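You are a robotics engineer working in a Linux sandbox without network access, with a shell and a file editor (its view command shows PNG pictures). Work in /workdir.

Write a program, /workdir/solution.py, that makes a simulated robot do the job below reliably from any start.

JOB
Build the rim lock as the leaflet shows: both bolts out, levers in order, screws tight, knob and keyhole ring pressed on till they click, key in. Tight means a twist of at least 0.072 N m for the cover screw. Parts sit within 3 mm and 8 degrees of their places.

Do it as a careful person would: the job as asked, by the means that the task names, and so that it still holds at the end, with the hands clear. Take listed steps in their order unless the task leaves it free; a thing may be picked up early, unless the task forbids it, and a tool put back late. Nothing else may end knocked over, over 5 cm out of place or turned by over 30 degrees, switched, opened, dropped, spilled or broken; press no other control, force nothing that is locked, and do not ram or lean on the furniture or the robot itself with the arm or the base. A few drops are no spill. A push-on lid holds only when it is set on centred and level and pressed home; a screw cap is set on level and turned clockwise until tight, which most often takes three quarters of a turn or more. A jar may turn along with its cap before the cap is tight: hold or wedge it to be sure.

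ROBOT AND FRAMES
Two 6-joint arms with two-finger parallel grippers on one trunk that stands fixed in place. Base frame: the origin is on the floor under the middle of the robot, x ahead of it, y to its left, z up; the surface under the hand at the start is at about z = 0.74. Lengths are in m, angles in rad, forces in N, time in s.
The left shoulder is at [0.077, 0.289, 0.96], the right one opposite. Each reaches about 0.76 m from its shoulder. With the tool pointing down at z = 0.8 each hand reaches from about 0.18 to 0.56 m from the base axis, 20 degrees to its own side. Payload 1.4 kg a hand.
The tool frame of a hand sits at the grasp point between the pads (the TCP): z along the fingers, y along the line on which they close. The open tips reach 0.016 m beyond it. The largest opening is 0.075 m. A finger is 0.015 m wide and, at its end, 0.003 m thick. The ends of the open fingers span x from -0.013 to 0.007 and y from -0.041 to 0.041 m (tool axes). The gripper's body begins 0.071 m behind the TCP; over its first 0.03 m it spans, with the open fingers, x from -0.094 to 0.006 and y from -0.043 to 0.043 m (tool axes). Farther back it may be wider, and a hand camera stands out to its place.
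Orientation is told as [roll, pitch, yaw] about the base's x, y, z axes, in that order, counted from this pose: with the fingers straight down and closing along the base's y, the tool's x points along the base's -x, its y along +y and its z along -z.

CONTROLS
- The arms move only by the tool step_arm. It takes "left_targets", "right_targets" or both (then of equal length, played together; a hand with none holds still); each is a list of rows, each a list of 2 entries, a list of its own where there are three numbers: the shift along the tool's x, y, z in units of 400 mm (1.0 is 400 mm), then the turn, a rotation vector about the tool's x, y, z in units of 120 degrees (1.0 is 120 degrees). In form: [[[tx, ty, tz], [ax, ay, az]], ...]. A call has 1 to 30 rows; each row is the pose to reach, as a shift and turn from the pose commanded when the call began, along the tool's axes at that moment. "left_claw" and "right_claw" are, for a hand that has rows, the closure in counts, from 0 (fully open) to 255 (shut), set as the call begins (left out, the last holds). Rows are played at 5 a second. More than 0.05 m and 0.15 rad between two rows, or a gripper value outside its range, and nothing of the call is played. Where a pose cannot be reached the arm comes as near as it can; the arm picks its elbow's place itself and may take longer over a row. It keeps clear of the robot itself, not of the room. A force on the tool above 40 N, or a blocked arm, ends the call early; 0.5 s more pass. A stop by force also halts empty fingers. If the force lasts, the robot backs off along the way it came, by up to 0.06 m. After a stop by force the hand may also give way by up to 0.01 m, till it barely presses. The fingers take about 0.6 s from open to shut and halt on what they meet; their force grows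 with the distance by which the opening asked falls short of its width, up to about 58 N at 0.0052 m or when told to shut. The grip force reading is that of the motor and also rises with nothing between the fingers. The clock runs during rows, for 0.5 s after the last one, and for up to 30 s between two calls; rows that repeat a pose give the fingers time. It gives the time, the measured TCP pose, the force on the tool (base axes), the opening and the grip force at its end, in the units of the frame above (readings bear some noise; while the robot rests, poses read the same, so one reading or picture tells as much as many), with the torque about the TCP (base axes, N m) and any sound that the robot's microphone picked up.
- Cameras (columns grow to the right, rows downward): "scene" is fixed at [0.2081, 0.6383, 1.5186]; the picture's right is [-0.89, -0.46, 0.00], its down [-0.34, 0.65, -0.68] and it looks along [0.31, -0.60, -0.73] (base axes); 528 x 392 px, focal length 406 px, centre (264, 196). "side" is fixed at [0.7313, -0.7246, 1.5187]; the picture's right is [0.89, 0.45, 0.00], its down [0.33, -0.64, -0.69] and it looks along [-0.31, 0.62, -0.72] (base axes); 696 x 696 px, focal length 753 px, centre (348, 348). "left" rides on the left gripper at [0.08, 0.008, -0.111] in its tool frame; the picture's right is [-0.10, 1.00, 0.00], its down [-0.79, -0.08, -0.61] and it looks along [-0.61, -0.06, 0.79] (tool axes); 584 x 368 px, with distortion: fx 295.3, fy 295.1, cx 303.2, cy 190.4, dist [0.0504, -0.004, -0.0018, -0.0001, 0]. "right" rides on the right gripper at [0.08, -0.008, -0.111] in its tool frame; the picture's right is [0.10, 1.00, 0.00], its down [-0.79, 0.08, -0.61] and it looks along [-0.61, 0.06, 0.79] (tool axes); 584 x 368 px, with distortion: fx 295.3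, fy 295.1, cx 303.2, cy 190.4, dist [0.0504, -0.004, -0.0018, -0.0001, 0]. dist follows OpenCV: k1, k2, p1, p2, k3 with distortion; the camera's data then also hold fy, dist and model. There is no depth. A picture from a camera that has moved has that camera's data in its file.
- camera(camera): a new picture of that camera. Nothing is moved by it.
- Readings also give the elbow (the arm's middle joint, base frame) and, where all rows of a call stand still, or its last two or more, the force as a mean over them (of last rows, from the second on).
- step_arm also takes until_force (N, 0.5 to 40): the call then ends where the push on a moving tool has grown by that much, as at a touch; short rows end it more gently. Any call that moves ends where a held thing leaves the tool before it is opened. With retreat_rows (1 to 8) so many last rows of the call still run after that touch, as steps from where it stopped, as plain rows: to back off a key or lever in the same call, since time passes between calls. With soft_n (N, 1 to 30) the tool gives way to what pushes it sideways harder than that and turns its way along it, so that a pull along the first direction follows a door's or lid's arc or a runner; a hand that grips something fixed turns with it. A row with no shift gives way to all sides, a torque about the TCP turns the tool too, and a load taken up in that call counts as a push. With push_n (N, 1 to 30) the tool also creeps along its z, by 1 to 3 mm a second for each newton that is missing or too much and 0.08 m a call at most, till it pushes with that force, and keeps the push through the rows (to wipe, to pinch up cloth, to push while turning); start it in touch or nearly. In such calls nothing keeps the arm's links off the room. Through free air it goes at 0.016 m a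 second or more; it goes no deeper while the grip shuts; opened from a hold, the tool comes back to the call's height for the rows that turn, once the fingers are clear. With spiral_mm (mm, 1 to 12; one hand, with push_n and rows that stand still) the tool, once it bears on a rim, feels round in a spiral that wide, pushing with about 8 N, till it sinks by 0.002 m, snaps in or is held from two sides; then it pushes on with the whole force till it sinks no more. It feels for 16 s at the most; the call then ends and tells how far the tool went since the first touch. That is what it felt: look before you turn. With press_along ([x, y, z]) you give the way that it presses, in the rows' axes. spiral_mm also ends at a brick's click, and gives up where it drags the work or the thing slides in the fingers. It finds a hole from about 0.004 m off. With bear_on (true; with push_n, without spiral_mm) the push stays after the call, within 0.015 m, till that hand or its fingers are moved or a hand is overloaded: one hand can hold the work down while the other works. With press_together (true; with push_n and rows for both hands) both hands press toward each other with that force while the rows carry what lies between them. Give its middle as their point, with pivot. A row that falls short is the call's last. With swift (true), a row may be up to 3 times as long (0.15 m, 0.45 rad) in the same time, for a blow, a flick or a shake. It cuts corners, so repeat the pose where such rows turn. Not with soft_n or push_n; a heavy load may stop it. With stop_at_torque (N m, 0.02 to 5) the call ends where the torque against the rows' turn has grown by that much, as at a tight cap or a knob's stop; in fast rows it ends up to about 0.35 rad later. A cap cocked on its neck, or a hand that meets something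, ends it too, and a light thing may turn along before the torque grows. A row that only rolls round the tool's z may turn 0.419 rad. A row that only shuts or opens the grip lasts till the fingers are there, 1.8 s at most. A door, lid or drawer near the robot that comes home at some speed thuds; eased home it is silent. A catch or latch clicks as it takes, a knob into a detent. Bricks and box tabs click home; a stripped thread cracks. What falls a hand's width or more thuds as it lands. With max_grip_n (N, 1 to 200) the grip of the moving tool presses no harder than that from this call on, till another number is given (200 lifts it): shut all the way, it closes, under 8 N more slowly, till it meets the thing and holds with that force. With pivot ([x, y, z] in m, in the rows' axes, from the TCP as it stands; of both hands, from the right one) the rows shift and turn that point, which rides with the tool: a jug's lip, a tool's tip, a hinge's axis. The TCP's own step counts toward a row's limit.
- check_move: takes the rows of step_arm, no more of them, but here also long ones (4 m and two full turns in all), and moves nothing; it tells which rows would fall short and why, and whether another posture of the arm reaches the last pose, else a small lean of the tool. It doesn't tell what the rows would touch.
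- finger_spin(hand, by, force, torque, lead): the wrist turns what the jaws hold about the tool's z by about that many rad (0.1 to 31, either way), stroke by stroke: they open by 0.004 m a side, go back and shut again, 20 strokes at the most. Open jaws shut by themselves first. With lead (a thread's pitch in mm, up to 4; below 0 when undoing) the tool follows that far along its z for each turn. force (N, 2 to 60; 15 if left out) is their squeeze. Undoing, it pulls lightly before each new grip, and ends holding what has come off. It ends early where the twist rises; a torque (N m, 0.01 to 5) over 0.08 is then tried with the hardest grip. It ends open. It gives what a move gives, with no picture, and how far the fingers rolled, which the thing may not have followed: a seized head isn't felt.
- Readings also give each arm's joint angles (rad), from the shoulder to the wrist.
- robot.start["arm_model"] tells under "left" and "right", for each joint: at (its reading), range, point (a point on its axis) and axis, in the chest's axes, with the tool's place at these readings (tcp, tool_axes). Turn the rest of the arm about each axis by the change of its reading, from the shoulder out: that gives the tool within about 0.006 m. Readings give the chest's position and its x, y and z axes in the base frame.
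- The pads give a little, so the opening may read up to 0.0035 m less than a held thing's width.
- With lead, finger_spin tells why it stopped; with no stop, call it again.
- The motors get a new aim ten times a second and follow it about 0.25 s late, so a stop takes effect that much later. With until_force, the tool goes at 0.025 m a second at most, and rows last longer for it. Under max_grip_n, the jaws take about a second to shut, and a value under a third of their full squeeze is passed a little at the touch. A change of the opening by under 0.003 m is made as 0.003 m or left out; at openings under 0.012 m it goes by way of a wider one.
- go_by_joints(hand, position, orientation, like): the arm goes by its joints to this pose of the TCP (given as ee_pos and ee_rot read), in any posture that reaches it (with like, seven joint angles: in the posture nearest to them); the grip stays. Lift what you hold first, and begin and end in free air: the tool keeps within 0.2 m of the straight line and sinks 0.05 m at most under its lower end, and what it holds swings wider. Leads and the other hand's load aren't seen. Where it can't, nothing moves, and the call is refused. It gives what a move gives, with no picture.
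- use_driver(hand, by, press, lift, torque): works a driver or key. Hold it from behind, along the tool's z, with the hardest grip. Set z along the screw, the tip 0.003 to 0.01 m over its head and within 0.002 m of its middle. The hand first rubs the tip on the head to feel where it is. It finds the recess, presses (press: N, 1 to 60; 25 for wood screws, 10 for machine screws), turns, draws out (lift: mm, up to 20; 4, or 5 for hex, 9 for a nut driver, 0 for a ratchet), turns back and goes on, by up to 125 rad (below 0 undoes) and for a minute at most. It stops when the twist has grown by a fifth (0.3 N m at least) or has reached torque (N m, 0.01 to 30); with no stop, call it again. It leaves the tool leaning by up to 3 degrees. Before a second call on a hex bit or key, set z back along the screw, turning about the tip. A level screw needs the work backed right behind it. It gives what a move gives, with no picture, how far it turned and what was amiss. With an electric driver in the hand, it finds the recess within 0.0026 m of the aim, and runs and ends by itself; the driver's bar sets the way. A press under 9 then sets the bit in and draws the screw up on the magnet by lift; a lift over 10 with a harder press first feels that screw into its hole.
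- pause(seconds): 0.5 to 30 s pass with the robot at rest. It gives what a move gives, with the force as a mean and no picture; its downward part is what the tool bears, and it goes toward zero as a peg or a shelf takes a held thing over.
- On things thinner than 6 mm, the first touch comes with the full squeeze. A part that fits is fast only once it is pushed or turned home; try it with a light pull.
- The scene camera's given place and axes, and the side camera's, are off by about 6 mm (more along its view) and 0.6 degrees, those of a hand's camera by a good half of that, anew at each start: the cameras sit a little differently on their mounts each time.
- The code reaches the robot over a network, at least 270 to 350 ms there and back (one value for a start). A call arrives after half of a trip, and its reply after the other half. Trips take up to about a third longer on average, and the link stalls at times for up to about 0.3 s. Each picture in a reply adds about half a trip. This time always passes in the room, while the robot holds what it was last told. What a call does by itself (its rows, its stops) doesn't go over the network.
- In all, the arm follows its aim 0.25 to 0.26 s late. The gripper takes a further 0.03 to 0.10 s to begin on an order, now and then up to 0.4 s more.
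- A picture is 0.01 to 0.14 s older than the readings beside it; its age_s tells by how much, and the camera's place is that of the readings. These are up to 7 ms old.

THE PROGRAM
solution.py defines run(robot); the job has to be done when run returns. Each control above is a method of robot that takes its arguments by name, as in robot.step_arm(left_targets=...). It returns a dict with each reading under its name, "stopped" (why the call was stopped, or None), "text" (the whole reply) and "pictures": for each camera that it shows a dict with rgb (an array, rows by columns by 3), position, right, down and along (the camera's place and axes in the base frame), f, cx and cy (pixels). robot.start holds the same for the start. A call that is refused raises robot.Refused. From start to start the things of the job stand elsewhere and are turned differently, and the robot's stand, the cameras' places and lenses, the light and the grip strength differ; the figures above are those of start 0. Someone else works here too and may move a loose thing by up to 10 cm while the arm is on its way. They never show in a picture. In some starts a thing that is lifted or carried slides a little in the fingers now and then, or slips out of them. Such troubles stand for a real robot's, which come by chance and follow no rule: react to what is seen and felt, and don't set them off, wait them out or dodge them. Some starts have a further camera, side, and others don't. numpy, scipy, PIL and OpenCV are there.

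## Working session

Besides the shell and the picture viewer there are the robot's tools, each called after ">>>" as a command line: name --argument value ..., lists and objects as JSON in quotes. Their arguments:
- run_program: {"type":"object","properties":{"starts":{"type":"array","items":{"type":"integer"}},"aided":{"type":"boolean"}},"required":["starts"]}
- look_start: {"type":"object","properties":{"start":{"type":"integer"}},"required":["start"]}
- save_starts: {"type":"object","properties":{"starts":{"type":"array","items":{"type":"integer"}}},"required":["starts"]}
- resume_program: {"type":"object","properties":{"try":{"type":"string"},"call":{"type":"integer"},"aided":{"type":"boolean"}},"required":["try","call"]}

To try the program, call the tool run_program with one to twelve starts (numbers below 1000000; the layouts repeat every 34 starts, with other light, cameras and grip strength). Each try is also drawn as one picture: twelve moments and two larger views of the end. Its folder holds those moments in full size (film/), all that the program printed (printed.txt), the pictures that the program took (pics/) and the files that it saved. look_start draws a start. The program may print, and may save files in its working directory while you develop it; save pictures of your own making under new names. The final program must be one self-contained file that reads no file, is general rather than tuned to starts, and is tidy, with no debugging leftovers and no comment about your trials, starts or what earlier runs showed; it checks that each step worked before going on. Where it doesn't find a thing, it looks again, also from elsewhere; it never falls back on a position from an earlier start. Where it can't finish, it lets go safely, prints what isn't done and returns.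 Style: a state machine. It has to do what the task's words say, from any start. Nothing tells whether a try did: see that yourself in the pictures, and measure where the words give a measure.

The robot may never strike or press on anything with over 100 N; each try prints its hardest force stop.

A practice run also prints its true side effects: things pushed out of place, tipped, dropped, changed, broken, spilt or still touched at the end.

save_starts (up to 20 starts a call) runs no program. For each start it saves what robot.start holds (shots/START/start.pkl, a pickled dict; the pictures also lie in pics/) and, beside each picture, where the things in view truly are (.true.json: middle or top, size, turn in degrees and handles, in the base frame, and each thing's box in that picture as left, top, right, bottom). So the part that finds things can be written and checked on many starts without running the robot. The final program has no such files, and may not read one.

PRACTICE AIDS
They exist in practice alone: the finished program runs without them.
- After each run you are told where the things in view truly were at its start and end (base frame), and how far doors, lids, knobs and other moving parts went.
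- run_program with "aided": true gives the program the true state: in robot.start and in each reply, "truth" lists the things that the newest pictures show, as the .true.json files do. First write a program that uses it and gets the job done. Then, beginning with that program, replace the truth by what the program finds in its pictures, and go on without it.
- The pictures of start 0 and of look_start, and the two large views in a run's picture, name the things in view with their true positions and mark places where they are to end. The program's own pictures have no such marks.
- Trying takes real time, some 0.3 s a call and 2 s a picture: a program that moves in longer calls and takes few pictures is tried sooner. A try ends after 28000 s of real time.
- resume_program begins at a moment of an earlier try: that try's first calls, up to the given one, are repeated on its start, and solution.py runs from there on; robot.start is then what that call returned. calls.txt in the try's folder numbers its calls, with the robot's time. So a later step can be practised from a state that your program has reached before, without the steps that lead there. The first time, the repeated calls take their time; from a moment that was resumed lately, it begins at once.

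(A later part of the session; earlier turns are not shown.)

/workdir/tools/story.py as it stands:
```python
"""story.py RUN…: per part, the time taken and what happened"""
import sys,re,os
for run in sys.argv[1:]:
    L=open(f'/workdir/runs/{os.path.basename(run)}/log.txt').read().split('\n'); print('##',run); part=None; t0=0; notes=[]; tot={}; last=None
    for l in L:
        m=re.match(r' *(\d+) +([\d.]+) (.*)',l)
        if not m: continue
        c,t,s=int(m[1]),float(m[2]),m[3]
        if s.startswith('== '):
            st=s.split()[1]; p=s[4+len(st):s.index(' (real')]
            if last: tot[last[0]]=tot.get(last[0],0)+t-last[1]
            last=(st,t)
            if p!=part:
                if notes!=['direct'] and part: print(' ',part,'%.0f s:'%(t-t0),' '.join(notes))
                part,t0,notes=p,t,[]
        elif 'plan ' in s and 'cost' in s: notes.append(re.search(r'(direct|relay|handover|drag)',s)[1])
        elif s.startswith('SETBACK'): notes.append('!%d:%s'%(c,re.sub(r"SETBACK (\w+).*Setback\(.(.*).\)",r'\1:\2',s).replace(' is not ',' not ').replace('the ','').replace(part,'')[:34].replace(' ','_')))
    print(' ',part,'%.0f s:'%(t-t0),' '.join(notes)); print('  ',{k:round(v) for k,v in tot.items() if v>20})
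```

>>> run_program --starts '[145,134,120,119,137,139,130,133,144,132]'

```text
start 145: the program ran to its end; ended at 2291 s after 910 calls; force stops 0; side effects: none; picture: runs/048_start145/film.png
truly, at the start (base frame, m): brass deadbolt middle [0.554, -0.054, 0.749], turned 92.0 degrees; red lock lever middle [0.553, 0.09, 0.755], turned -90.0 degrees; yellow lock lever middle [0.379, 0.09, 0.755], turned -90.0 degrees; green lock lever middle [0.611, 0.09, 0.755], turned -90.0 degrees; blue lock lever middle [0.495, 0.09, 0.755], turned -90.0 degrees; white lock lever middle [0.437, 0.09, 0.755], turned -90.0 degrees; bevelled brass bolt middle [0.297, -0.055, 0.748], turned 117.0 degrees; brass follower middle [0.423, -0.517, 0.749], turned -83.0 degrees; black lock cover middle [0.463, -0.339, 0.758], turned -179.0 degrees; square spindle middle [0.499, 0.259, 0.771], turned -109.0 degrees; brass knob rose middle [0.301, 0.082, 0.744], turned -169.0 degrees; long bit key middle [0.319, 0.207, 0.743], turned 40.0 degrees; cover screw middle [0.608, -0.083, 0.744], turned -37.0 degrees; cover screw middle [0.408, 0.176, 0.743], turned 160.0 degrees; white china knob middle [0.717, 0.206, 0.764], turned 106.0 degrees; brass keyhole ring middle [0.499, -0.228, 0.744], turned 167.0 degrees
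truly, at the end (base frame, m): brass deadbolt middle [0.554, -0.054, 0.749], turned 92.0 degrees; red lock lever middle [0.553, 0.09, 0.755], turned -90.0 degrees; yellow lock lever middle [0.379, 0.09, 0.755], turned -90.0 degrees; green lock lever middle [0.611, 0.09, 0.755], turned -90.0 degrees; blue lock lever middle [0.495, 0.09, 0.755], turned -90.0 degrees; white lock lever middle [0.437, 0.09, 0.755], turned -90.0 degrees; bevelled brass bolt middle [0.297, -0.055, 0.748], turned 117.0 degrees; brass follower middle [0.493, -0.144, 0.761], turned -91.0 degrees; black lock cover middle [0.464, -0.1, 0.778], turned -90.0 degrees; square spindle middle [0.482, -0.144, 0.779], turned -1.0 degrees; brass knob rose middle [0.301, 0.082, 0.744], turned -169.0 degrees; long bit key middle [0.319, 0.207, 0.743], turned 40.0 degrees; cover screw middle [0.608, -0.083, 0.744], turned -37.0 degrees; cover screw middle [0.408, 0.176, 0.743], turned 160.0 degrees; white china knob middle [0.717, 0.206, 0.764], turned 106.0 degrees; brass keyhole ring middle [0.499, -0.228, 0.744], turned 167.0 degrees
survey: the left hand fell short of a pose
pick: the spring is not where it was
pick: the spring is not where it was
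pick: the spring is not where it was
calls 910 sim 2290 real 2294 fitted 13

start 134: the program ran to its end; ended at 2316 s after 820 calls; force stops 0; side effects: none; picture: runs/048_start134/film.png
truly, at the start (base frame, m): brass deadbolt middle [0.215, 0.333, 0.749], turned -143.0 degrees; red lock lever middle [0.423, 0.176, 0.755], turned -80.0 degrees; yellow lock lever middle [0.252, 0.144, 0.755], turned -80.0 degrees; green lock lever middle [0.48, 0.186, 0.755], turned -80.0 degrees; blue lock lever middle [0.366, 0.165, 0.755], turned -80.0 degrees; white lock lever middle [0.309, 0.155, 0.755], turned -80.0 degrees; bevelled brass bolt middle [0.252, -0.127, 0.748], turned 84.0 degrees; brass follower middle [0.365, -0.217, 0.749], turned -73.0 degrees; black lock cover middle [0.466, -0.262, 0.761], turned -91.0 degrees; square spindle middle [0.46, 0.325, 0.771], turned -90.0 degrees; brass knob rose middle [0.331, 0.505, 0.744], turned 43.0 degrees; long bit key middle [0.498, -0.017, 0.743], turned -36.0 degrees; cover screw middle [0.387, 0.472, 0.744], turned -137.0 degrees; cover screw middle [0.4, 0.303, 0.744], turned -153.0 degrees; white china knob middle [0.547, 0.315, 0.764], turned 92.0 degrees; brass keyhole ring middle [0.464, -0.1, 0.744], turned -157.0 degrees
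truly, at the end (base frame, m): brass deadbolt middle [0.215, 0.333, 0.749], turned -143.0 degrees; red lock lever middle [0.423, 0.176, 0.755], turned -80.0 degrees; yellow lock lever middle [0.252, 0.144, 0.755], turned -80.0 degrees; green lock lever middle [0.48, 0.186, 0.755], turned -80.0 degrees; blue lock lever middle [0.366, 0.165, 0.755], turned -80.0 degrees; white lock lever middle [0.309, 0.155, 0.755], turned -80.0 degrees; bevelled brass bolt middle [0.403, 0.043, 0.76], turned 88.0 degrees; brass follower middle [0.395, -0.042, 0.76], turned -86.0 degrees; black lock cover middle [0.466, -0.262, 0.761], turned -91.0 degrees; square spindle middle [0.46, 0.325, 0.771], turned -90.0 degrees; brass knob rose middle [0.331, 0.505, 0.744], turned 43.0 degrees; long bit key middle [0.498, -0.017, 0.743], turned -36.0 degrees; cover screw middle [0.387, 0.472, 0.744], turned -137.0 degrees; cover screw middle [0.4, 0.303, 0.744], turned -153.0 degrees; white china knob middle [0.547, 0.315, 0.764], turned 92.0 degrees; brass keyhole ring middle [0.445, -0.157, 0.744], turned -151.0 degrees
pick: the spring is not where it was
pick: the spring is not where it was
pick: the spring is not where it was
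fit: stopped in row 7 (left hand): the held thing left the tool; the commanded pose is now the measured one
choose: no hand can get at the spring
drag: the spring is not where it was
pick: something is in the way of the left hand
pick: something is in the way of the right hand
pick: something is in the way of the right hand
Not done: spring, cover, spindle, rose, keyhole ring, knob, key
calls 820 sim 2316 real 2254 fitted 10

start 120: the program ran to its end; ended at 1969 s after 754 calls; force stops 0; side effects: none; picture: runs/048_start120/film.png
truly, at the start (base frame, m): brass deadbolt middle [0.361, -0.162, 0.749], turned -147.0 degrees; red lock lever middle [0.535, -0.012, 0.755], turned -94.0 degrees; yellow lock lever middle [0.361, 0.0, 0.755], turned -94.0 degrees; green lock lever middle [0.593, -0.017, 0.755], turned -94.0 degrees; blue lock lever middle [0.477, -0.008, 0.755], turned -94.0 degrees; white lock lever middle [0.419, -0.004, 0.755], turned -94.0 degrees; bevelled brass bolt middle [0.349, -0.305, 0.748], turned 70.0 degrees; latch spring middle [0.609, -0.161, 0.746], turned -52.0 degrees; brass follower middle [0.339, -0.423, 0.749], turned 126.0 degrees; black lock cover middle [0.542, -0.403, 0.761], turned -83.0 degrees; square spindle middle [0.61, 0.125, 0.771], turned -90.0 degrees; brass knob rose middle [0.52, 0.173, 0.744], turned 180.0 degrees; long bit key middle [0.69, 0.109, 0.743], turned -33.0 degrees; cover screw middle [0.428, 0.083, 0.744], turned -178.0 degrees; cover screw middle [0.478, -0.095, 0.747], turned 35.0 degrees; white china knob middle [0.567, 0.34, 0.764], turned -110.0 degrees
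truly, at the end (base frame, m): brass deadbolt middle [0.361, -0.162, 0.749], turned -147.0 degrees; red lock lever middle [0.535, -0.012, 0.755], turned -94.0 degrees; yellow lock lever middle [0.361, 0.0, 0.755], turned -94.0 degrees; green lock lever middle [0.593, -0.017, 0.755], turned -94.0 degrees; blue lock lever middle [0.477, -0.008, 0.755], turned -94.0 degrees; white lock lever middle [0.419, -0.004, 0.755], turned -94.0 degrees; bevelled brass bolt middle [0.349, -0.305, 0.748], turned 70.0 degrees; latch spring middle [0.552, -0.16, 0.758], turned 90.0 degrees; brass follower middle [0.543, -0.244, 0.761], turned -90.0 degrees; black lock cover middle [0.515, -0.2, 0.778], turned -90.0 degrees; square spindle middle [0.3, 0.002, 0.767], turned -32.0 degrees; brass knob rose middle [0.52, 0.173, 0.744], turned 180.0 degrees; long bit key middle [0.69, 0.109, 0.743], turned -33.0 degrees; cover screw middle [0.428, 0.083, 0.744], turned -178.0 degrees; cover screw middle [0.478, -0.095, 0.747], turned 35.0 degrees; white china knob middle [0.567, 0.34, 0.764], turned -110.0 degrees
pick: the spindle is not where it was
pick: the spindle is not where it was
pick: the fingers missed the spindle
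pick: something is in the way of the right hand
Not done: spindle, rose, keyhole ring, knob, key
calls 754 sim 1969 real 2095 fitted 12

start 119: the program ran to its end; ended at 1834 s after 668 calls; force stops 0; side effects: none; picture: runs/048_start119/film.png
truly, at the start (base frame, m): brass deadbolt middle [0.234, 0.178, 0.749], turned -83.0 degrees; red lock lever middle [0.479, 0.041, 0.755], turned -90.0 degrees; yellow lock lever middle [0.305, 0.041, 0.755], turned -90.0 degrees; green lock lever middle [0.537, 0.041, 0.755], turned -90.0 degrees; blue lock lever middle [0.421, 0.041, 0.755], turned -90.0 degrees; white lock lever middle [0.363, 0.041, 0.755], turned -90.0 degrees; bevelled brass bolt middle [0.274, -0.144, 0.748], turned -112.0 degrees; latch spring middle [0.508, -0.218, 0.746], turned -35.0 degrees; brass follower middle [0.526, -0.281, 0.749], turned -173.0 degrees; black lock cover middle [0.441, -0.394, 0.76], turned 20.0 degrees; square spindle middle [0.465, 0.183, 0.771], turned -90.0 degrees; brass knob rose middle [0.473, 0.342, 0.744], turned -81.0 degrees; long bit key middle [0.324, 0.252, 0.743], turned 62.0 degrees; cover screw middle [0.333, 0.166, 0.743], turned 165.0 degrees; cover screw middle [0.608, 0.103, 0.744], turned -127.0 degrees; white china knob middle [0.6, -0.121, 0.764], turned 105.0 degrees
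truly, at the end (base frame, m): brass deadbolt middle [0.234, 0.178, 0.749], turned -83.0 degrees; red lock lever middle [0.479, 0.041, 0.755], turned -90.0 degrees; yellow lock lever middle [0.305, 0.041, 0.755], turned -90.0 degrees; green lock lever middle [0.537, 0.041, 0.755], turned -90.0 degrees; blue lock lever middle [0.421, 0.041, 0.755], turned -90.0 degrees; white lock lever middle [0.363, 0.041, 0.755], turned -90.0 degrees; bevelled brass bolt middle [0.274, -0.144, 0.748], turned -112.0 degrees; latch spring middle [0.454, -0.103, 0.758], turned 93.0 degrees; brass follower middle [0.444, -0.194, 0.761], turned -90.0 degrees; black lock cover middle [0.415, -0.15, 0.778], turned -90.0 degrees; square spindle middle [0.433, -0.193, 0.779], turned -90.0 degrees; brass knob rose middle [0.473, 0.342, 0.744], turned -81.0 degrees; long bit key middle [0.324, 0.252, 0.743], turned 62.0 degrees; cover screw middle [0.333, 0.166, 0.743], turned 165.0 degrees; cover screw middle [0.608, 0.103, 0.744], turned -127.0 degrees; white china knob middle [0.6, -0.121, 0.764], turned 105.0 degrees
check: the spring is not seen in its place
choose: no hand can get at the spring
choose: no hand can get at the spring
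pick: the fingers missed the spring
pick: something is in the way of the right hand
pick: something is in the way of the left hand
pick: something is in the way of the right hand
pick: something is in the way of the right hand
pick: the fingers missed the spring
calls 668 sim 1834 real 2043 fitted 13

start 137: the program ran to its end; ended at 1855 s after 738 calls; force stops 0; side effects: none; picture: runs/048_start137/film.png
truly, at the start (base frame, m): brass deadbolt middle [0.278, -0.04, 0.749], turned -103.0 degrees; red lock lever middle [0.562, 0.1, 0.755], turned -90.0 degrees; yellow lock lever middle [0.388, 0.101, 0.755], turned -90.0 degrees; green lock lever middle [0.62, 0.1, 0.755], turned -90.0 degrees; blue lock lever middle [0.504, 0.1, 0.755], turned -90.0 degrees; white lock lever middle [0.446, 0.1, 0.755], turned -90.0 degrees; bevelled brass bolt middle [0.332, -0.354, 0.748], turned 124.0 degrees; latch spring middle [0.624, -0.333, 0.746], turned -140.0 degrees; brass follower middle [0.282, -0.243, 0.749], turned -103.0 degrees; black lock cover middle [0.509, -0.34, 0.761], turned 120.0 degrees; square spindle middle [0.56, 0.225, 0.771], turned -90.0 degrees; brass knob rose middle [0.29, 0.127, 0.744], turned -21.0 degrees; long bit key middle [0.584, 0.009, 0.743], turned -172.0 degrees; cover screw middle [0.666, -0.105, 0.744], turned -72.0 degrees; cover screw middle [0.618, 0.269, 0.744], turned 100.0 degrees; white china knob middle [0.456, 0.336, 0.764], turned 130.0 degrees
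truly, at the end (base frame, m): brass deadbolt middle [0.278, -0.04, 0.749], turned -103.0 degrees; red lock lever middle [0.562, 0.1, 0.755], turned -90.0 degrees; yellow lock lever middle [0.388, 0.101, 0.755], turned -90.0 degrees; green lock lever middle [0.62, 0.1, 0.755], turned -90.0 degrees; blue lock lever middle [0.504, 0.1, 0.755], turned -90.0 degrees; white lock lever middle [0.446, 0.1, 0.755], turned -90.0 degrees; bevelled brass bolt middle [0.332, -0.354, 0.748], turned 124.0 degrees; latch spring middle [0.504, -0.06, 0.758], turned -91.0 degrees; brass follower middle [0.494, -0.144, 0.761], turned -91.0 degrees; black lock cover middle [0.465, -0.1, 0.778], turned -90.0 degrees; square spindle middle [0.327, -0.012, 0.767], turned -147.0 degrees; brass knob rose middle [0.29, 0.127, 0.744], turned -21.0 degrees; long bit key middle [0.584, 0.009, 0.743], turned -172.0 degrees; cover screw middle [0.666, -0.105, 0.744], turned -72.0 degrees; cover screw middle [0.618, 0.269, 0.744], turned 100.0 degrees; white china knob middle [0.456, 0.336, 0.764], turned 130.0 degrees
pick: the spindle is not where it was
pick: the fingers missed the spindle
pick: something is in the way of the right hand
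pick: the fingers missed the spindle
pick: the fingers missed the spindle
pick: the fingers missed the spindle
pick: the fingers missed the spindle
pick: the fingers missed the spindle
Not done: spindle, rose, keyhole ring, knob, key
calls 738 sim 1855 real 2001 fitted 12

start 139: the program ran to its end; ended at 922 s after 344 calls; force stops 0; side effects: none; picture: runs/048_start139/film.png
truly, at the start (base frame, m): brass deadbolt middle [0.269, -0.391, 0.749], turned 41.0 degrees; red lock lever middle [0.503, 0.04, 0.755], turned -90.0 degrees; yellow lock lever middle [0.329, 0.04, 0.755], turned -90.0 degrees; green lock lever middle [0.561, 0.04, 0.755], turned -90.0 degrees; blue lock lever middle [0.445, 0.04, 0.755], turned -90.0 degrees; white lock lever middle [0.387, 0.04, 0.755], turned -90.0 degrees; bevelled brass bolt middle [0.262, -0.28, 0.748], turned 9.0 degrees; latch spring middle [0.264, -0.194, 0.746], turned -27.0 degrees; brass follower middle [0.434, -0.474, 0.749], turned 102.0 degrees; black lock cover middle [0.534, -0.311, 0.761], turned 175.0 degrees; square spindle middle [0.419, 0.213, 0.771], turned -124.0 degrees; brass knob rose middle [0.293, -0.113, 0.744], turned -136.0 degrees; long bit key middle [0.561, -0.067, 0.743], turned -4.0 degrees; cover screw middle [0.646, 0.178, 0.744], turned 65.0 degrees; white china knob middle [0.286, 0.333, 0.764], turned -150.0 degrees; brass keyhole ring middle [0.544, -0.169, 0.744], turned 113.0 degrees
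truly, at the end (base frame, m): brass deadbolt middle [0.269, -0.391, 0.749], turned 41.0 degrees; red lock lever middle [0.503, 0.04, 0.755], turned -90.0 degrees; yellow lock lever middle [0.329, 0.04, 0.755], turned -90.0 degrees; green lock lever middle [0.561, 0.04, 0.755], turned -90.0 degrees; blue lock lever middle [0.445, 0.04, 0.755], turned -90.0 degrees; white lock lever middle [0.387, 0.04, 0.755], turned -90.0 degrees; bevelled brass bolt middle [0.262, -0.28, 0.748], turned 9.0 degrees; latch spring middle [0.453, -0.106, 0.758], turned 90.0 degrees; brass follower middle [0.444, -0.196, 0.761], turned -94.0 degrees; black lock cover middle [0.415, -0.151, 0.778], turned -90.0 degrees; square spindle middle [0.433, -0.195, 0.779], turned -4.0 degrees; brass knob rose middle [0.293, -0.113, 0.744], turned -136.0 degrees; long bit key middle [0.561, -0.067, 0.743], turned -4.0 degrees; cover screw middle [0.646, 0.178, 0.744], turned 65.0 degrees; white china knob middle [0.286, 0.333, 0.764], turned -150.0 degrees; brass keyhole ring middle [0.544, -0.169, 0.744], turned 113.0 degrees
fit: the spindle sits badly in the fingers
calls 344 sim 921 real 1343 fitted 13

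start 130: the program ran to its end; ended at 2261 s after 831 calls; force stops 0; side effects: none; picture: runs/048_start130/film.png
truly, at the start (base frame, m): brass deadbolt middle [0.35, 0.202, 0.749], turned -83.0 degrees; red lock lever middle [0.603, 0.09, 0.755], turned -90.0 degrees; yellow lock lever middle [0.429, 0.09, 0.755], turned -90.0 degrees; green lock lever middle [0.661, 0.09, 0.755], turned -90.0 degrees; blue lock lever middle [0.545, 0.09, 0.755], turned -90.0 degrees; white lock lever middle [0.487, 0.09, 0.755], turned -90.0 degrees; bevelled brass bolt middle [0.445, -0.233, 0.748], turned 3.0 degrees; latch spring middle [0.521, -0.428, 0.746], turned 18.0 degrees; brass follower middle [0.418, -0.319, 0.749], turned 123.0 degrees; black lock cover middle [0.626, -0.314, 0.761], turned -161.0 degrees; square spindle middle [0.548, 0.215, 0.771], turned -88.0 degrees; brass knob rose middle [0.786, 0.159, 0.744], turned -14.0 degrees; long bit key middle [0.445, 0.171, 0.743], turned -91.0 degrees; cover screw middle [0.644, -0.032, 0.744], turned 97.0 degrees; cover screw middle [0.486, 0.343, 0.744], turned 111.0 degrees; white china knob middle [0.439, 0.265, 0.764], turned 141.0 degrees
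truly, at the end (base frame, m): brass deadbolt middle [0.35, 0.202, 0.749], turned -83.0 degrees; red lock lever middle [0.603, 0.09, 0.755], turned -90.0 degrees; yellow lock lever middle [0.429, 0.09, 0.755], turned -90.0 degrees; green lock lever middle [0.661, 0.09, 0.755], turned -90.0 degrees; blue lock lever middle [0.545, 0.09, 0.755], turned -90.0 degrees; white lock lever middle [0.487, 0.09, 0.755], turned -90.0 degrees; bevelled brass bolt middle [0.445, -0.233, 0.748], turned 3.0 degrees; latch spring middle [0.553, -0.061, 0.758], turned 90.0 degrees; brass follower middle [0.543, -0.145, 0.761], turned -90.0 degrees; black lock cover middle [0.514, -0.1, 0.778], turned -90.0 degrees; square spindle middle [0.307, -0.016, 0.767], turned 62.0 degrees; brass knob rose middle [0.786, 0.159, 0.744], turned -14.0 degrees; long bit key middle [0.445, 0.171, 0.743], turned -91.0 degrees; cover screw middle [0.644, -0.032, 0.744], turned 97.0 degrees; cover screw middle [0.486, 0.343, 0.744], turned 111.0 degrees; white china knob middle [0.439, 0.265, 0.764], turned 141.0 degrees
pick: the fingers missed the spindle
pick: the fingers missed the spindle
pick: the fingers missed the spindle
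pick: the fingers missed the spindle
pick: the fingers missed the spindle
pick: the fingers missed the spindle
Not done: spindle, rose, keyhole ring, knob, key
calls 831 sim 2260 real 2313 fitted 12

start 133: the program ran to its end; ended at 902 s after 341 calls; force stops 0; side effects: none; picture: runs/048_start133/film.png
truly, at the start (base frame, m): brass deadbolt middle [0.267, -0.085, 0.749], turned -43.0 degrees; red lock lever middle [0.5, 0.185, 0.755], turned -89.0 degrees; yellow lock lever middle [0.326, 0.182, 0.755], turned -89.0 degrees; green lock lever middle [0.558, 0.186, 0.755], turned -89.0 degrees; blue lock lever middle [0.442, 0.184, 0.755], turned -89.0 degrees; white lock lever middle [0.384, 0.183, 0.755], turned -89.0 degrees; bevelled brass bolt middle [0.325, -0.237, 0.748], turned -98.0 degrees; latch spring middle [0.312, 0.1, 0.746], turned 35.0 degrees; brass follower middle [0.512, -0.064, 0.749], turned -126.0 degrees; black lock cover middle [0.423, -0.192, 0.761], turned 93.0 degrees; square spindle middle [0.602, 0.341, 0.771], turned -55.0 degrees; brass knob rose middle [0.377, 0.323, 0.744], turned 94.0 degrees; long bit key middle [0.608, -0.017, 0.743], turned 74.0 degrees; cover screw middle [0.296, 0.348, 0.743], turned -160.0 degrees; cover screw middle [0.571, 0.089, 0.744], turned -48.0 degrees; white china knob middle [0.419, 0.393, 0.764], turned 5.0 degrees
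truly, at the end (base frame, m): brass deadbolt middle [0.267, -0.085, 0.749], turned -43.0 degrees; red lock lever middle [0.5, 0.185, 0.755], turned -89.0 degrees; yellow lock lever middle [0.326, 0.182, 0.755], turned -89.0 degrees; green lock lever middle [0.558, 0.186, 0.755], turned -89.0 degrees; blue lock lever middle [0.442, 0.184, 0.755], turned -89.0 degrees; white lock lever middle [0.384, 0.183, 0.755], turned -89.0 degrees; bevelled brass bolt middle [0.325, -0.237, 0.748], turned -98.0 degrees; latch spring middle [0.454, 0.04, 0.758], turned -91.0 degrees; brass follower middle [0.444, -0.046, 0.761], turned -101.0 degrees; black lock cover middle [0.415, 0.0, 0.778], turned -91.0 degrees; square spindle middle [0.433, -0.044, 0.779], turned -100.0 degrees; brass knob rose middle [0.377, 0.323, 0.744], turned 94.0 degrees; long bit key middle [0.608, -0.017, 0.743], turned 74.0 degrees; cover screw middle [0.296, 0.348, 0.743], turned -160.0 degrees; cover screw middle [0.571, 0.089, 0.744], turned -48.0 degrees; white china knob middle [0.419, 0.393, 0.764], turned 5.0 degrees
fit: the cover sits badly in the fingers
calls 341 sim 901 real 1347 fitted 13

start 144: the program ran to its end; ended at 818 s after 297 calls; force stops 0; side effects: none; picture: runs/048_start144/film.png
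truly, at the start (base frame, m): brass deadbolt middle [0.267, 0.159, 0.749], turned -98.0 degrees; red lock lever middle [0.523, 0.175, 0.755], turned -98.0 degrees; yellow lock lever middle [0.351, 0.197, 0.755], turned -98.0 degrees; green lock lever middle [0.581, 0.167, 0.755], turned -98.0 degrees; blue lock lever middle [0.466, 0.182, 0.755], turned -98.0 degrees; white lock lever middle [0.408, 0.19, 0.755], turned -98.0 degrees; bevelled brass bolt middle [0.344, -0.235, 0.748], turned 177.0 degrees; latch spring middle [0.601, -0.051, 0.746], turned 66.0 degrees; brass follower middle [0.364, -0.09, 0.749], turned 17.0 degrees; black lock cover middle [0.566, -0.225, 0.759], turned 105.0 degrees; square spindle middle [0.562, 0.321, 0.771], turned -89.0 degrees; brass knob rose middle [0.288, 0.313, 0.744], turned -87.0 degrees; long bit key middle [0.444, 0.342, 0.743], turned -66.0 degrees; cover screw middle [0.616, 0.274, 0.744], turned 47.0 degrees; cover screw middle [0.348, 0.308, 0.744], turned -48.0 degrees; white china knob middle [0.596, 0.017, 0.764], turned 164.0 degrees
truly, at the end (base frame, m): brass deadbolt middle [0.267, 0.159, 0.749], turned -98.0 degrees; red lock lever middle [0.523, 0.175, 0.755], turned -98.0 degrees; yellow lock lever middle [0.351, 0.197, 0.755], turned -98.0 degrees; green lock lever middle [0.581, 0.167, 0.755], turned -98.0 degrees; blue lock lever middle [0.466, 0.182, 0.755], turned -98.0 degrees; white lock lever middle [0.408, 0.19, 0.755], turned -98.0 degrees; bevelled brass bolt middle [0.344, -0.235, 0.748], turned 177.0 degrees; latch spring middle [0.502, 0.041, 0.758], turned 90.0 degrees; brass follower middle [0.493, -0.044, 0.761], turned -89.0 degrees; black lock cover middle [0.465, 0.0,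 0.778], turned -90.0 degrees; square spindle middle [0.482, -0.044, 0.779], turned -89.0 degrees; brass knob rose middle [0.288, 0.313, 0.744], turned -87.0 degrees; long bit key middle [0.444, 0.342, 0.743], turned -66.0 degrees; cover screw middle [0.348, 0.308, 0.744], turned -48.0 degrees; white china knob middle [0.596, 0.017, 0.764], turned 164.0 degrees; brass keyhole ring middle [0.357, -0.151, 0.744], turned -71.0 degrees
calls 297 sim 817 real 1202 fitted 13

start 132: the program ran to its end; ended at 1709 s after 673 calls; force stops 1, the hardest at 40 N; side effects: none; picture: runs/048_start132/film.png
truly, at the start (base frame, m): brass deadbolt middle [0.365, -0.076, 0.749], turned 40.0 degrees; red lock lever middle [0.567, 0.067, 0.755], turned -94.0 degrees; yellow lock lever middle [0.394, 0.079, 0.755], turned -94.0 degrees; green lock lever middle [0.625, 0.063, 0.755], turned -94.0 degrees; blue lock lever middle [0.51, 0.071, 0.755], turned -94.0 degrees; white lock lever middle [0.452, 0.075, 0.755], turned -94.0 degrees; bevelled brass bolt middle [0.514, -0.222, 0.748], turned 176.0 degrees; latch spring middle [0.621, -0.175, 0.746], turned -87.0 degrees; brass follower middle [0.371, -0.283, 0.749], turned -128.0 degrees; black lock cover middle [0.568, -0.344, 0.761], turned -91.0 degrees; square spindle middle [0.617, 0.223, 0.771], turned -94.0 degrees; brass knob rose middle [0.757, 0.223, 0.744], turned 103.0 degrees; long bit key middle [0.456, 0.297, 0.743], turned -82.0 degrees; cover screw middle [0.541, 0.261, 0.744], turned 74.0 degrees; cover screw middle [0.491, 0.345, 0.744], turned 148.0 degrees; white china knob middle [0.63, 0.381, 0.764], turned 113.0 degrees
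truly, at the end (base frame, m): brass deadbolt middle [0.365, -0.076, 0.749], turned 40.0 degrees; red lock lever middle [0.567, 0.067, 0.755], turned -94.0 degrees; yellow lock lever middle [0.394, 0.079, 0.755], turned -94.0 degrees; green lock lever middle [0.625, 0.063, 0.755], turned -94.0 degrees; blue lock lever middle [0.51, 0.071, 0.755], turned -94.0 degrees; white lock lever middle [0.452, 0.075, 0.755], turned -94.0 degrees; bevelled brass bolt middle [0.514, -0.222, 0.748], turned 176.0 degrees; latch spring middle [0.553, -0.048, 0.758], turned 89.0 degrees; brass follower middle [0.544, -0.144, 0.761], turned -91.0 degrees; black lock cover middle [0.568, -0.344, 0.761], turned -91.0 degrees; square spindle middle [0.617, 0.223, 0.771], turned -94.0 degrees; brass knob rose middle [0.757, 0.223, 0.744], turned 103.0 degrees; long bit key middle [0.456, 0.297, 0.743], turned -82.0 degrees; cover screw middle [0.541, 0.261, 0.744], turned 74.0 degrees; cover screw middle [0.491, 0.345, 0.744], turned 148.0 degrees; white china knob middle [0.63, 0.381, 0.764], turned 113.0 degrees
check: the spring is not seen in its place
pick: the fingers missed the spring
pick: the fingers missed the spring
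pick: the fingers missed the spring
pick: the fingers missed the spring
pick: the fingers missed the spring
pick: the fingers missed the spring
pick: something is in the way of the right hand
pick: the fingers missed the spring
pick: the fingers missed the spring
pick: the fingers missed the spring
pick: the fingers missed the spring
pick: something is in the way of the right hand
Not done: spring, cover, spindle, rose, keyhole ring, knob, key
calls 673 sim 1708 real 1921 fitted 10
```

```bash
cd /workdir && timeout 100 python3 tools/story.py 048_start134 048_start145 | cut -c1-1500; grep -v "ease\|travel\|opening\|track" runs/048_start134/log.txt | cut -c1-190 | sed -n '1,110p'
```

```text
## 048_start134
  None 612 s: 
  spring 1618 s: handover !281:pick:_not_where_it_was drag direct !461:pick:_not_where_it_was direct !495:pick:_not_where_it_was direct !548:fit:stopped_in_row_7_(left_hand):_ !577:choose:no_hand_can_get_at_ drag drag !641:drag:_not_where_it_was direct !677:pick:something_is_in_way_of_left_h direct !717:pick:something_is_in_way_of_right_ direct !751:pick:something_is_in_way_of_right_ drag drag
   {'survey': 612, 'pick': 267, 'fit': 44, 'check': 24, 'find': 1160, 'recover': 51, 'drag': 148}
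## 048_start145
  None 732 s: !60:survey:left_hand_fell_short_of_a_p
  spring 1000 s: direct !403:pick:_not_where_it_was direct !506:pick:_not_where_it_was
  cover 55 s: relay
  spring 203 s: direct !751:pick:_not_where_it_was direct
  spindle 159 s: relay direct
   {'survey': 728, 'pick': 270, 'fit': 113, 'check': 61, 'find': 1049, 'set_down': 49}
   0    0.0 == survey None (real 0 s, cpu 2 s, 228 MB)
 208  611.8 == next_part None (real 921 s, cpu 168 s, 307 MB)
 208  611.8 == choose follower (real 921 s, cpu 168 s, 307 MB)
 208  611.8    plan right cost 0.5 width 17.8 at [359.0 -224.5 749.0] tilt 8° direct
 208  611.8 == pick follower (real 921 s, cpu 169 s, 307 MB)
 218  641.5     landed in 2 [-0.2 -0.1 0.2][0.1 -0.1 -0.0] ()
 224  648.8 == fit follower (real 952 s, cpu 169 s, 307 MB)
 231  666.5      tap [0.0 0.0] rim 9.0 swing 2.0 -> [-0.5 -2.0 3.9]
 232  669.3      push -> [-0.0 -0.6 -0.3]
 232  669.3     FEEL follower True calls 2 [-0.0 -0.6 -0.3][0.2 -0.3 -0.1]
 235  674.1 == fasten follower (real 980 s, cpu 170 s, 307 MB)
 235  674.1 == check follower (real 980 s, cpu 170 s, 307 MB)
 244  698.1    CONVINCING follower score 0.72 agreement 0.96
 244  698.1 == next_part follower (real 999 s, cpu 171 s, 307 MB)
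 244  698.1 == find spring (real 999 s, cpu 171 s, 307 MB)
 257  742.8    suspects [214.0 272.8] [418.0 190.8] [746.0 260.8] last [256.5 -72.0 742.8]
 257  742.8    EXAMINE [214.0 272.8 752.0]
 264  759.6    CONVINCING spring score 0.01 agreement 0.03
 264  759.6    fits 0.01 0.01 0.01 0.01 0.02 0.02 0.01 0.01 0.01 0.01 0.01 0.01 0.01 views [248, 252, 257, 261, 264] -> False False
 264  759.6    EXAMINE [418.0 190.8 752.0]
 270  772.5    CONVINCING spring score 0.10 agreement -0.06
 270  772.5    fits 0.10 0.08 0.10 0.12 0.07 0.11 0.10 0.10 0.08 0.05 0.05 0.05 0.05 views [248, 252, 257, 261, 264, 267, 270] -> False False
 270  772.5    EXAMINE [746.0 260.8 752.0]
 277  792.2    CONVINCING spring score 0.27 agreement 0.69
 277  792.2    fits 0.22 0.27 0.19 0.27 0.17 0.28 0.22 0.22 0.22 0.09 0.09 0.09 0.09 views [252, 257, 261, 264, 267, 270, 274, 277] -> True ('[723.4 247.0 769.1]', 'tumbled', 'up', array([ 0
 277  792.2 == choose spring (real 1077 s, cpu 182 s, 327 MB)
 277  792.2    plan left cost 12.5 width 12 at [723.4 247.0 769.1] tilt 63° handover
 277  792.2 == pick spring (real 1078 s, cpu 182 s, 327 MB)
 281  805.4 SETBACK pick spring Setback('the spring is not where it was')
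 281  805.4 == recover spring (real 1087 s, cpu 183 s, 327 MB)
 284  810.5 == find spring (real 1091 s, cpu 183 s, 327 MB)
 291  825.8    suspects last [723.4 247.0 769.1]
 352  965.6    suspects last [723.4 247.0 769.1]
 420 1119.6    EXAMINE [255.6 -73.3 743.5]
 428 1146.7    CONVINCING spring score 0.42 agreement -0.10
 428 1146.7    fits 0.39 0.42 0.25 0.42 0.33 0.27 0.39 0.39 0.39 0.42 0.42 0.42 0.42 views [403, 406, 409, 414, 417, 420, 425, 428] -> True ('[256.1 -78.9 741.1]', 'tumbled', 'up', array([0.
 428 1146.7 == choose spring (real 1345 s, cpu 202 s, 357 MB)
 428 1146.7    plan right cost 40.0 width 0.0 at [256.1 -78.9 741.1] tilt 5° drag [45.0 -77.9 0.0]
 428 1146.7 == drag spring (real 1347 s, cpu 204 s, 357 MB)
 436 1169.9 == find spring (real 1364 s, cpu 204 s, 357 MB)
 448 1198.5    suspects [278.0 -120.5] [248.0 -212.5] [218.0 273.5] [802.0 -220.5] [234.0 325.5] last [300.5 -155.6 740.7]
 448 1198.5    EXAMINE [278.0 -120.5 752.0]
 455 1216.5    CONVINCING spring score 0.21 agreement 0.95
 455 1216.5    fits 0.17 0.17 0.14 0.21 0.16 0.17 0.17 0.17 0.17 0.17 0.17 views [440, 444, 448, 452, 455] -> True ('[271.6 -129.5 746.0]', '', 'up', array([ 0.,  1., -0.]))
 455 1216.5 == choose spring (real 1402 s, cpu 208 s, 357 MB)
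 455 1216.5    plan left cost 1.6 width 12 at [271.6 -129.5 746.0] tilt 8° direct
 455 1216.5 == pick spring (real 1402 s, cpu 209 s, 357 MB)
 461 1239.8 SETBACK pick spring Setback('the spring is not where it was')
 461 1239.8 == recover spring (real 1419 s, cpu 209 s, 357 MB)
 464 1244.9 == find spring (real 1424 s, cpu 209 s, 357 MB)
 479 1298.2    suspects [280.0 -113.8] [270.0 -149.8] [246.0 -213.8] [416.0 192.2] [216.0 274.2] [358.0 188.2] last [271.6 -129.5 746.0]
 479 1298.2    EXAMINE [280.0 -113.8 752.0]
 485 1309.5    CONVINCING spring score 0.20 agreement 0.96
 485 1309.5    fits 0.16 0.16 0.20 0.16 0.16 0.16 0.16 0.16 0.16 0.16 0.16 views [470, 474, 479, 482, 485] -> True ('[274.0 -122.0 746.0]', '', 'up', array([ 1., -0., -0.]))
 485 1309.5 == choose spring (real 1477 s, cpu 215 s, 357 MB)
 485 1309.5    plan left cost 1.6 width 12 at [274.0 -122.0 746.0] tilt 8° direct
 485 1309.5 == pick spring (real 1478 s, cpu 215 s, 357 MB)
 495 1340.3 SETBACK pick spring Setback('the spring is not where it was')
 495 1340.3 == recover spring (real 1500 s, cpu 215 s, 357 MB)
 498 1345.2 == find spring (real 1503 s, cpu 215 s, 357 MB)
 513 1398.6    suspects [280.0 -115.7] [270.0 -151.7] [246.0 -213.7] [368.0 186.3] [418.0 186.3] [316.0 178.3] last [274.2 -122.3 745.7]
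 513 1398.6    EXAMINE [280.0 -115.7 752.0]
 519 1409.9    CONVINCING spring score 0.15 agreement 0.92
 519 1409.9    fits 0.15 0.15 0.15 0.15 0.15 0.15 0.15 0.15 0.15 0.15 0.15 views [504, 508, 513, 516, 519] -> True ('[277.3 -109.9 746.0]', '', 'up', array([-0.5 , -0.87,  0.  ]))
 519 1409.9 == choose spring (real 1553 s, cpu 221 s, 357 MB)
 519 1409.9    plan left cost 2.1 width 12 at [277.3 -109.9 746.0] tilt 22° direct
 519 1409.9 == pick spring (real 1553 s, cpu 221 s, 357 MB)
 533 1453.3     landed in 4 [0.5 -0.8 -0.2][-0.4 -0.4 0.1] ()
 540 1463.3 == fit spring (real 1593 s, cpu 222 s, 357 MB)
 547 1479.9      tap [0.0 0.0] rim 12.5 swing 2.0 -> [0.2 0.7 7.9]
 548 1481.8    <step_arm {}> stopped in row 7 (left hand): the held thing left the tool; the commanded pose is now the measured one {}
 548 1481.8 SETBACK fit spring Setback('stopped in row 7 (left hand): the held thing left the tool; the commanded pose is now the measured one')
 548 1481.8 == recover spring (real 1616 s, cpu 223 s, 357 MB)
 552 1488.2 == find spring (real 1620 s, cpu 223 s, 357 MB)
 569 1538.3    suspects [402.0 -15.1] [392.0 -101.1] [402.0 -71.1] [218.0 272.9] [234.0 326.9] [770.0 214.9] last [406.1 31.5 763.5]
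 569 1538.3    EXAMINE [402.0 -15.1 752.0]
 577 1561.4    CONVINCING spring score 0.39 agreement 0.50
 577 1561.4    fits 0.19 0.19 0.19 0.19 0.18 0.20 0.19 0.19 0.19 0.39 views [559, 563, 569, 574, 577] -> True ('[404.9 31.5 756.2]', 'tumbled', 'up', array([-1.  ,  0.03,  0.01]))
 577 1561.4 == choose spring (real 1675 s, cpu 228 s, 357 MB)
 577 1561.4 SETBACK choose spring Setback('no hand can get at the spring')
 577 1561.4 == recover spring (real 1678 s, cpu 230 s, 357 MB)
 580 1572.6 == find spring (real 1684 s, cpu 230 s, 357 MB)
 593 1611.5    suspects [402.0 -13.4] [392.0 -103.4] [402.0 -71.4] [214.0 272.6] [746.0 260.6] [232.0 326.6] last [404.9 31.5 756.2]
 593 1611.5    EXAMINE [402.0 -13.4 752.0]
 601 1634.8    CONVINCING spring score 0.45 agreement 0.50
 601 1634.8    fits 0.16 0.19 0.17 0.19 0.19 0.20 0.16 0.16 0.16 0.45 views [584, 588, 593, 598, 601] -> True ('[405.3 33.1 756.7]', 'tumbled', 'up', array([-0.99, -0.11, -0.01]))
 601 1634.8 == choose spring (real 1733 s, cpu 236 s, 357 MB)
 601 1634.8    plan left cost 12.9 width 0.0 at [405.3 33.1 756.7] tilt 12° drag [0.0 55.0 0.0]
 601 1634.8 == drag spring (real 1736 s, cpu 239 s, 357 MB)
 612 1672.3 == find spring (real 1763 s, cpu 239 s, 357 MB)
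 627 1720.8    suspects [398.0 -43.7] [216.0 274.3] [462.0 -99.7] [474.0 -65.7] [766.0 254.3] [234.0 326.3] last [407.3 87.3 757.0]
 627 1720.8    EXAMINE [398.0 -43.7 752.0]
 635 1743.5    CONVINCING spring score 0.20 agreement 0.53
 635 1743.5    fits 0.08 0.08 0.14 0.17 0.16 0.12 0.08 0.08 0.08 0.20 views [617, 621, 627, 632, 635] -> True ('[405.6 34.8 759.1]', 'tumbled', 'up', array([-0.99, -0.09, -0.14]))
 635 1743.5 == choose spring (real 1819 s, cpu 245 s, 357 MB)
 635 1743.5    plan left cost 12.8 width 0.0 at [405.6 34.8 759.1] tilt 7° drag [0.0 55.0 0.0]
 635 1743.5 == drag spring (real 1822 s, cpu 248 s, 357 MB)
 641 1770.2 SETBACK drag spring Setback('the spring is not where it was')
 641 1770.2 == recover spring (real 1839 s, cpu 248 s, 357 MB)
 644 1775.5 == find spring (real 1843 s, cpu 248 s, 357 MB)
 659 1822.5    suspects [398.0 -44.7] [316.0 179.3] [462.0 -98.7] [416.0 189.3] [476.0 -64.7] [214.0 273.3] last [405.6 34.8 759.1]
 659 1822.5    EXAMINE [398.0 -44.7 752.0]
 667 1845.4    CONVINCING spring score 0.17 agreement 0.43
 667 1845.4    fits 0.16 0.13 0.18 0.14 0.17 0.15 0.16 0.16 0.16 0.19 views [649, 653, 659, 664, 667] -> True ('[396.5 -65.5 778.5]', 'tumbled', 'up', array([ 0.97, -0.17, -0.18]))
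 667 1845.4 == choose spring (real 1893 s, cpu 254 s, 357 MB)
 667 1845.4    plan left cost 1.7 width 12 at [396.5 -65.5 778.5] tilt 21° direct
 667 1845.4 == pick spring (real 1894 s, cpu 255 s, 357 MB)
 677 1878.6 SETBACK pick spring Setback('something is in the way of the left hand')
 677 1878.6 == recover spring (real 1917 s, cpu 255 s, 357 MB)
 680 1883.0 == find spring (real 1922 s, cpu 255 s, 357 MB)
```

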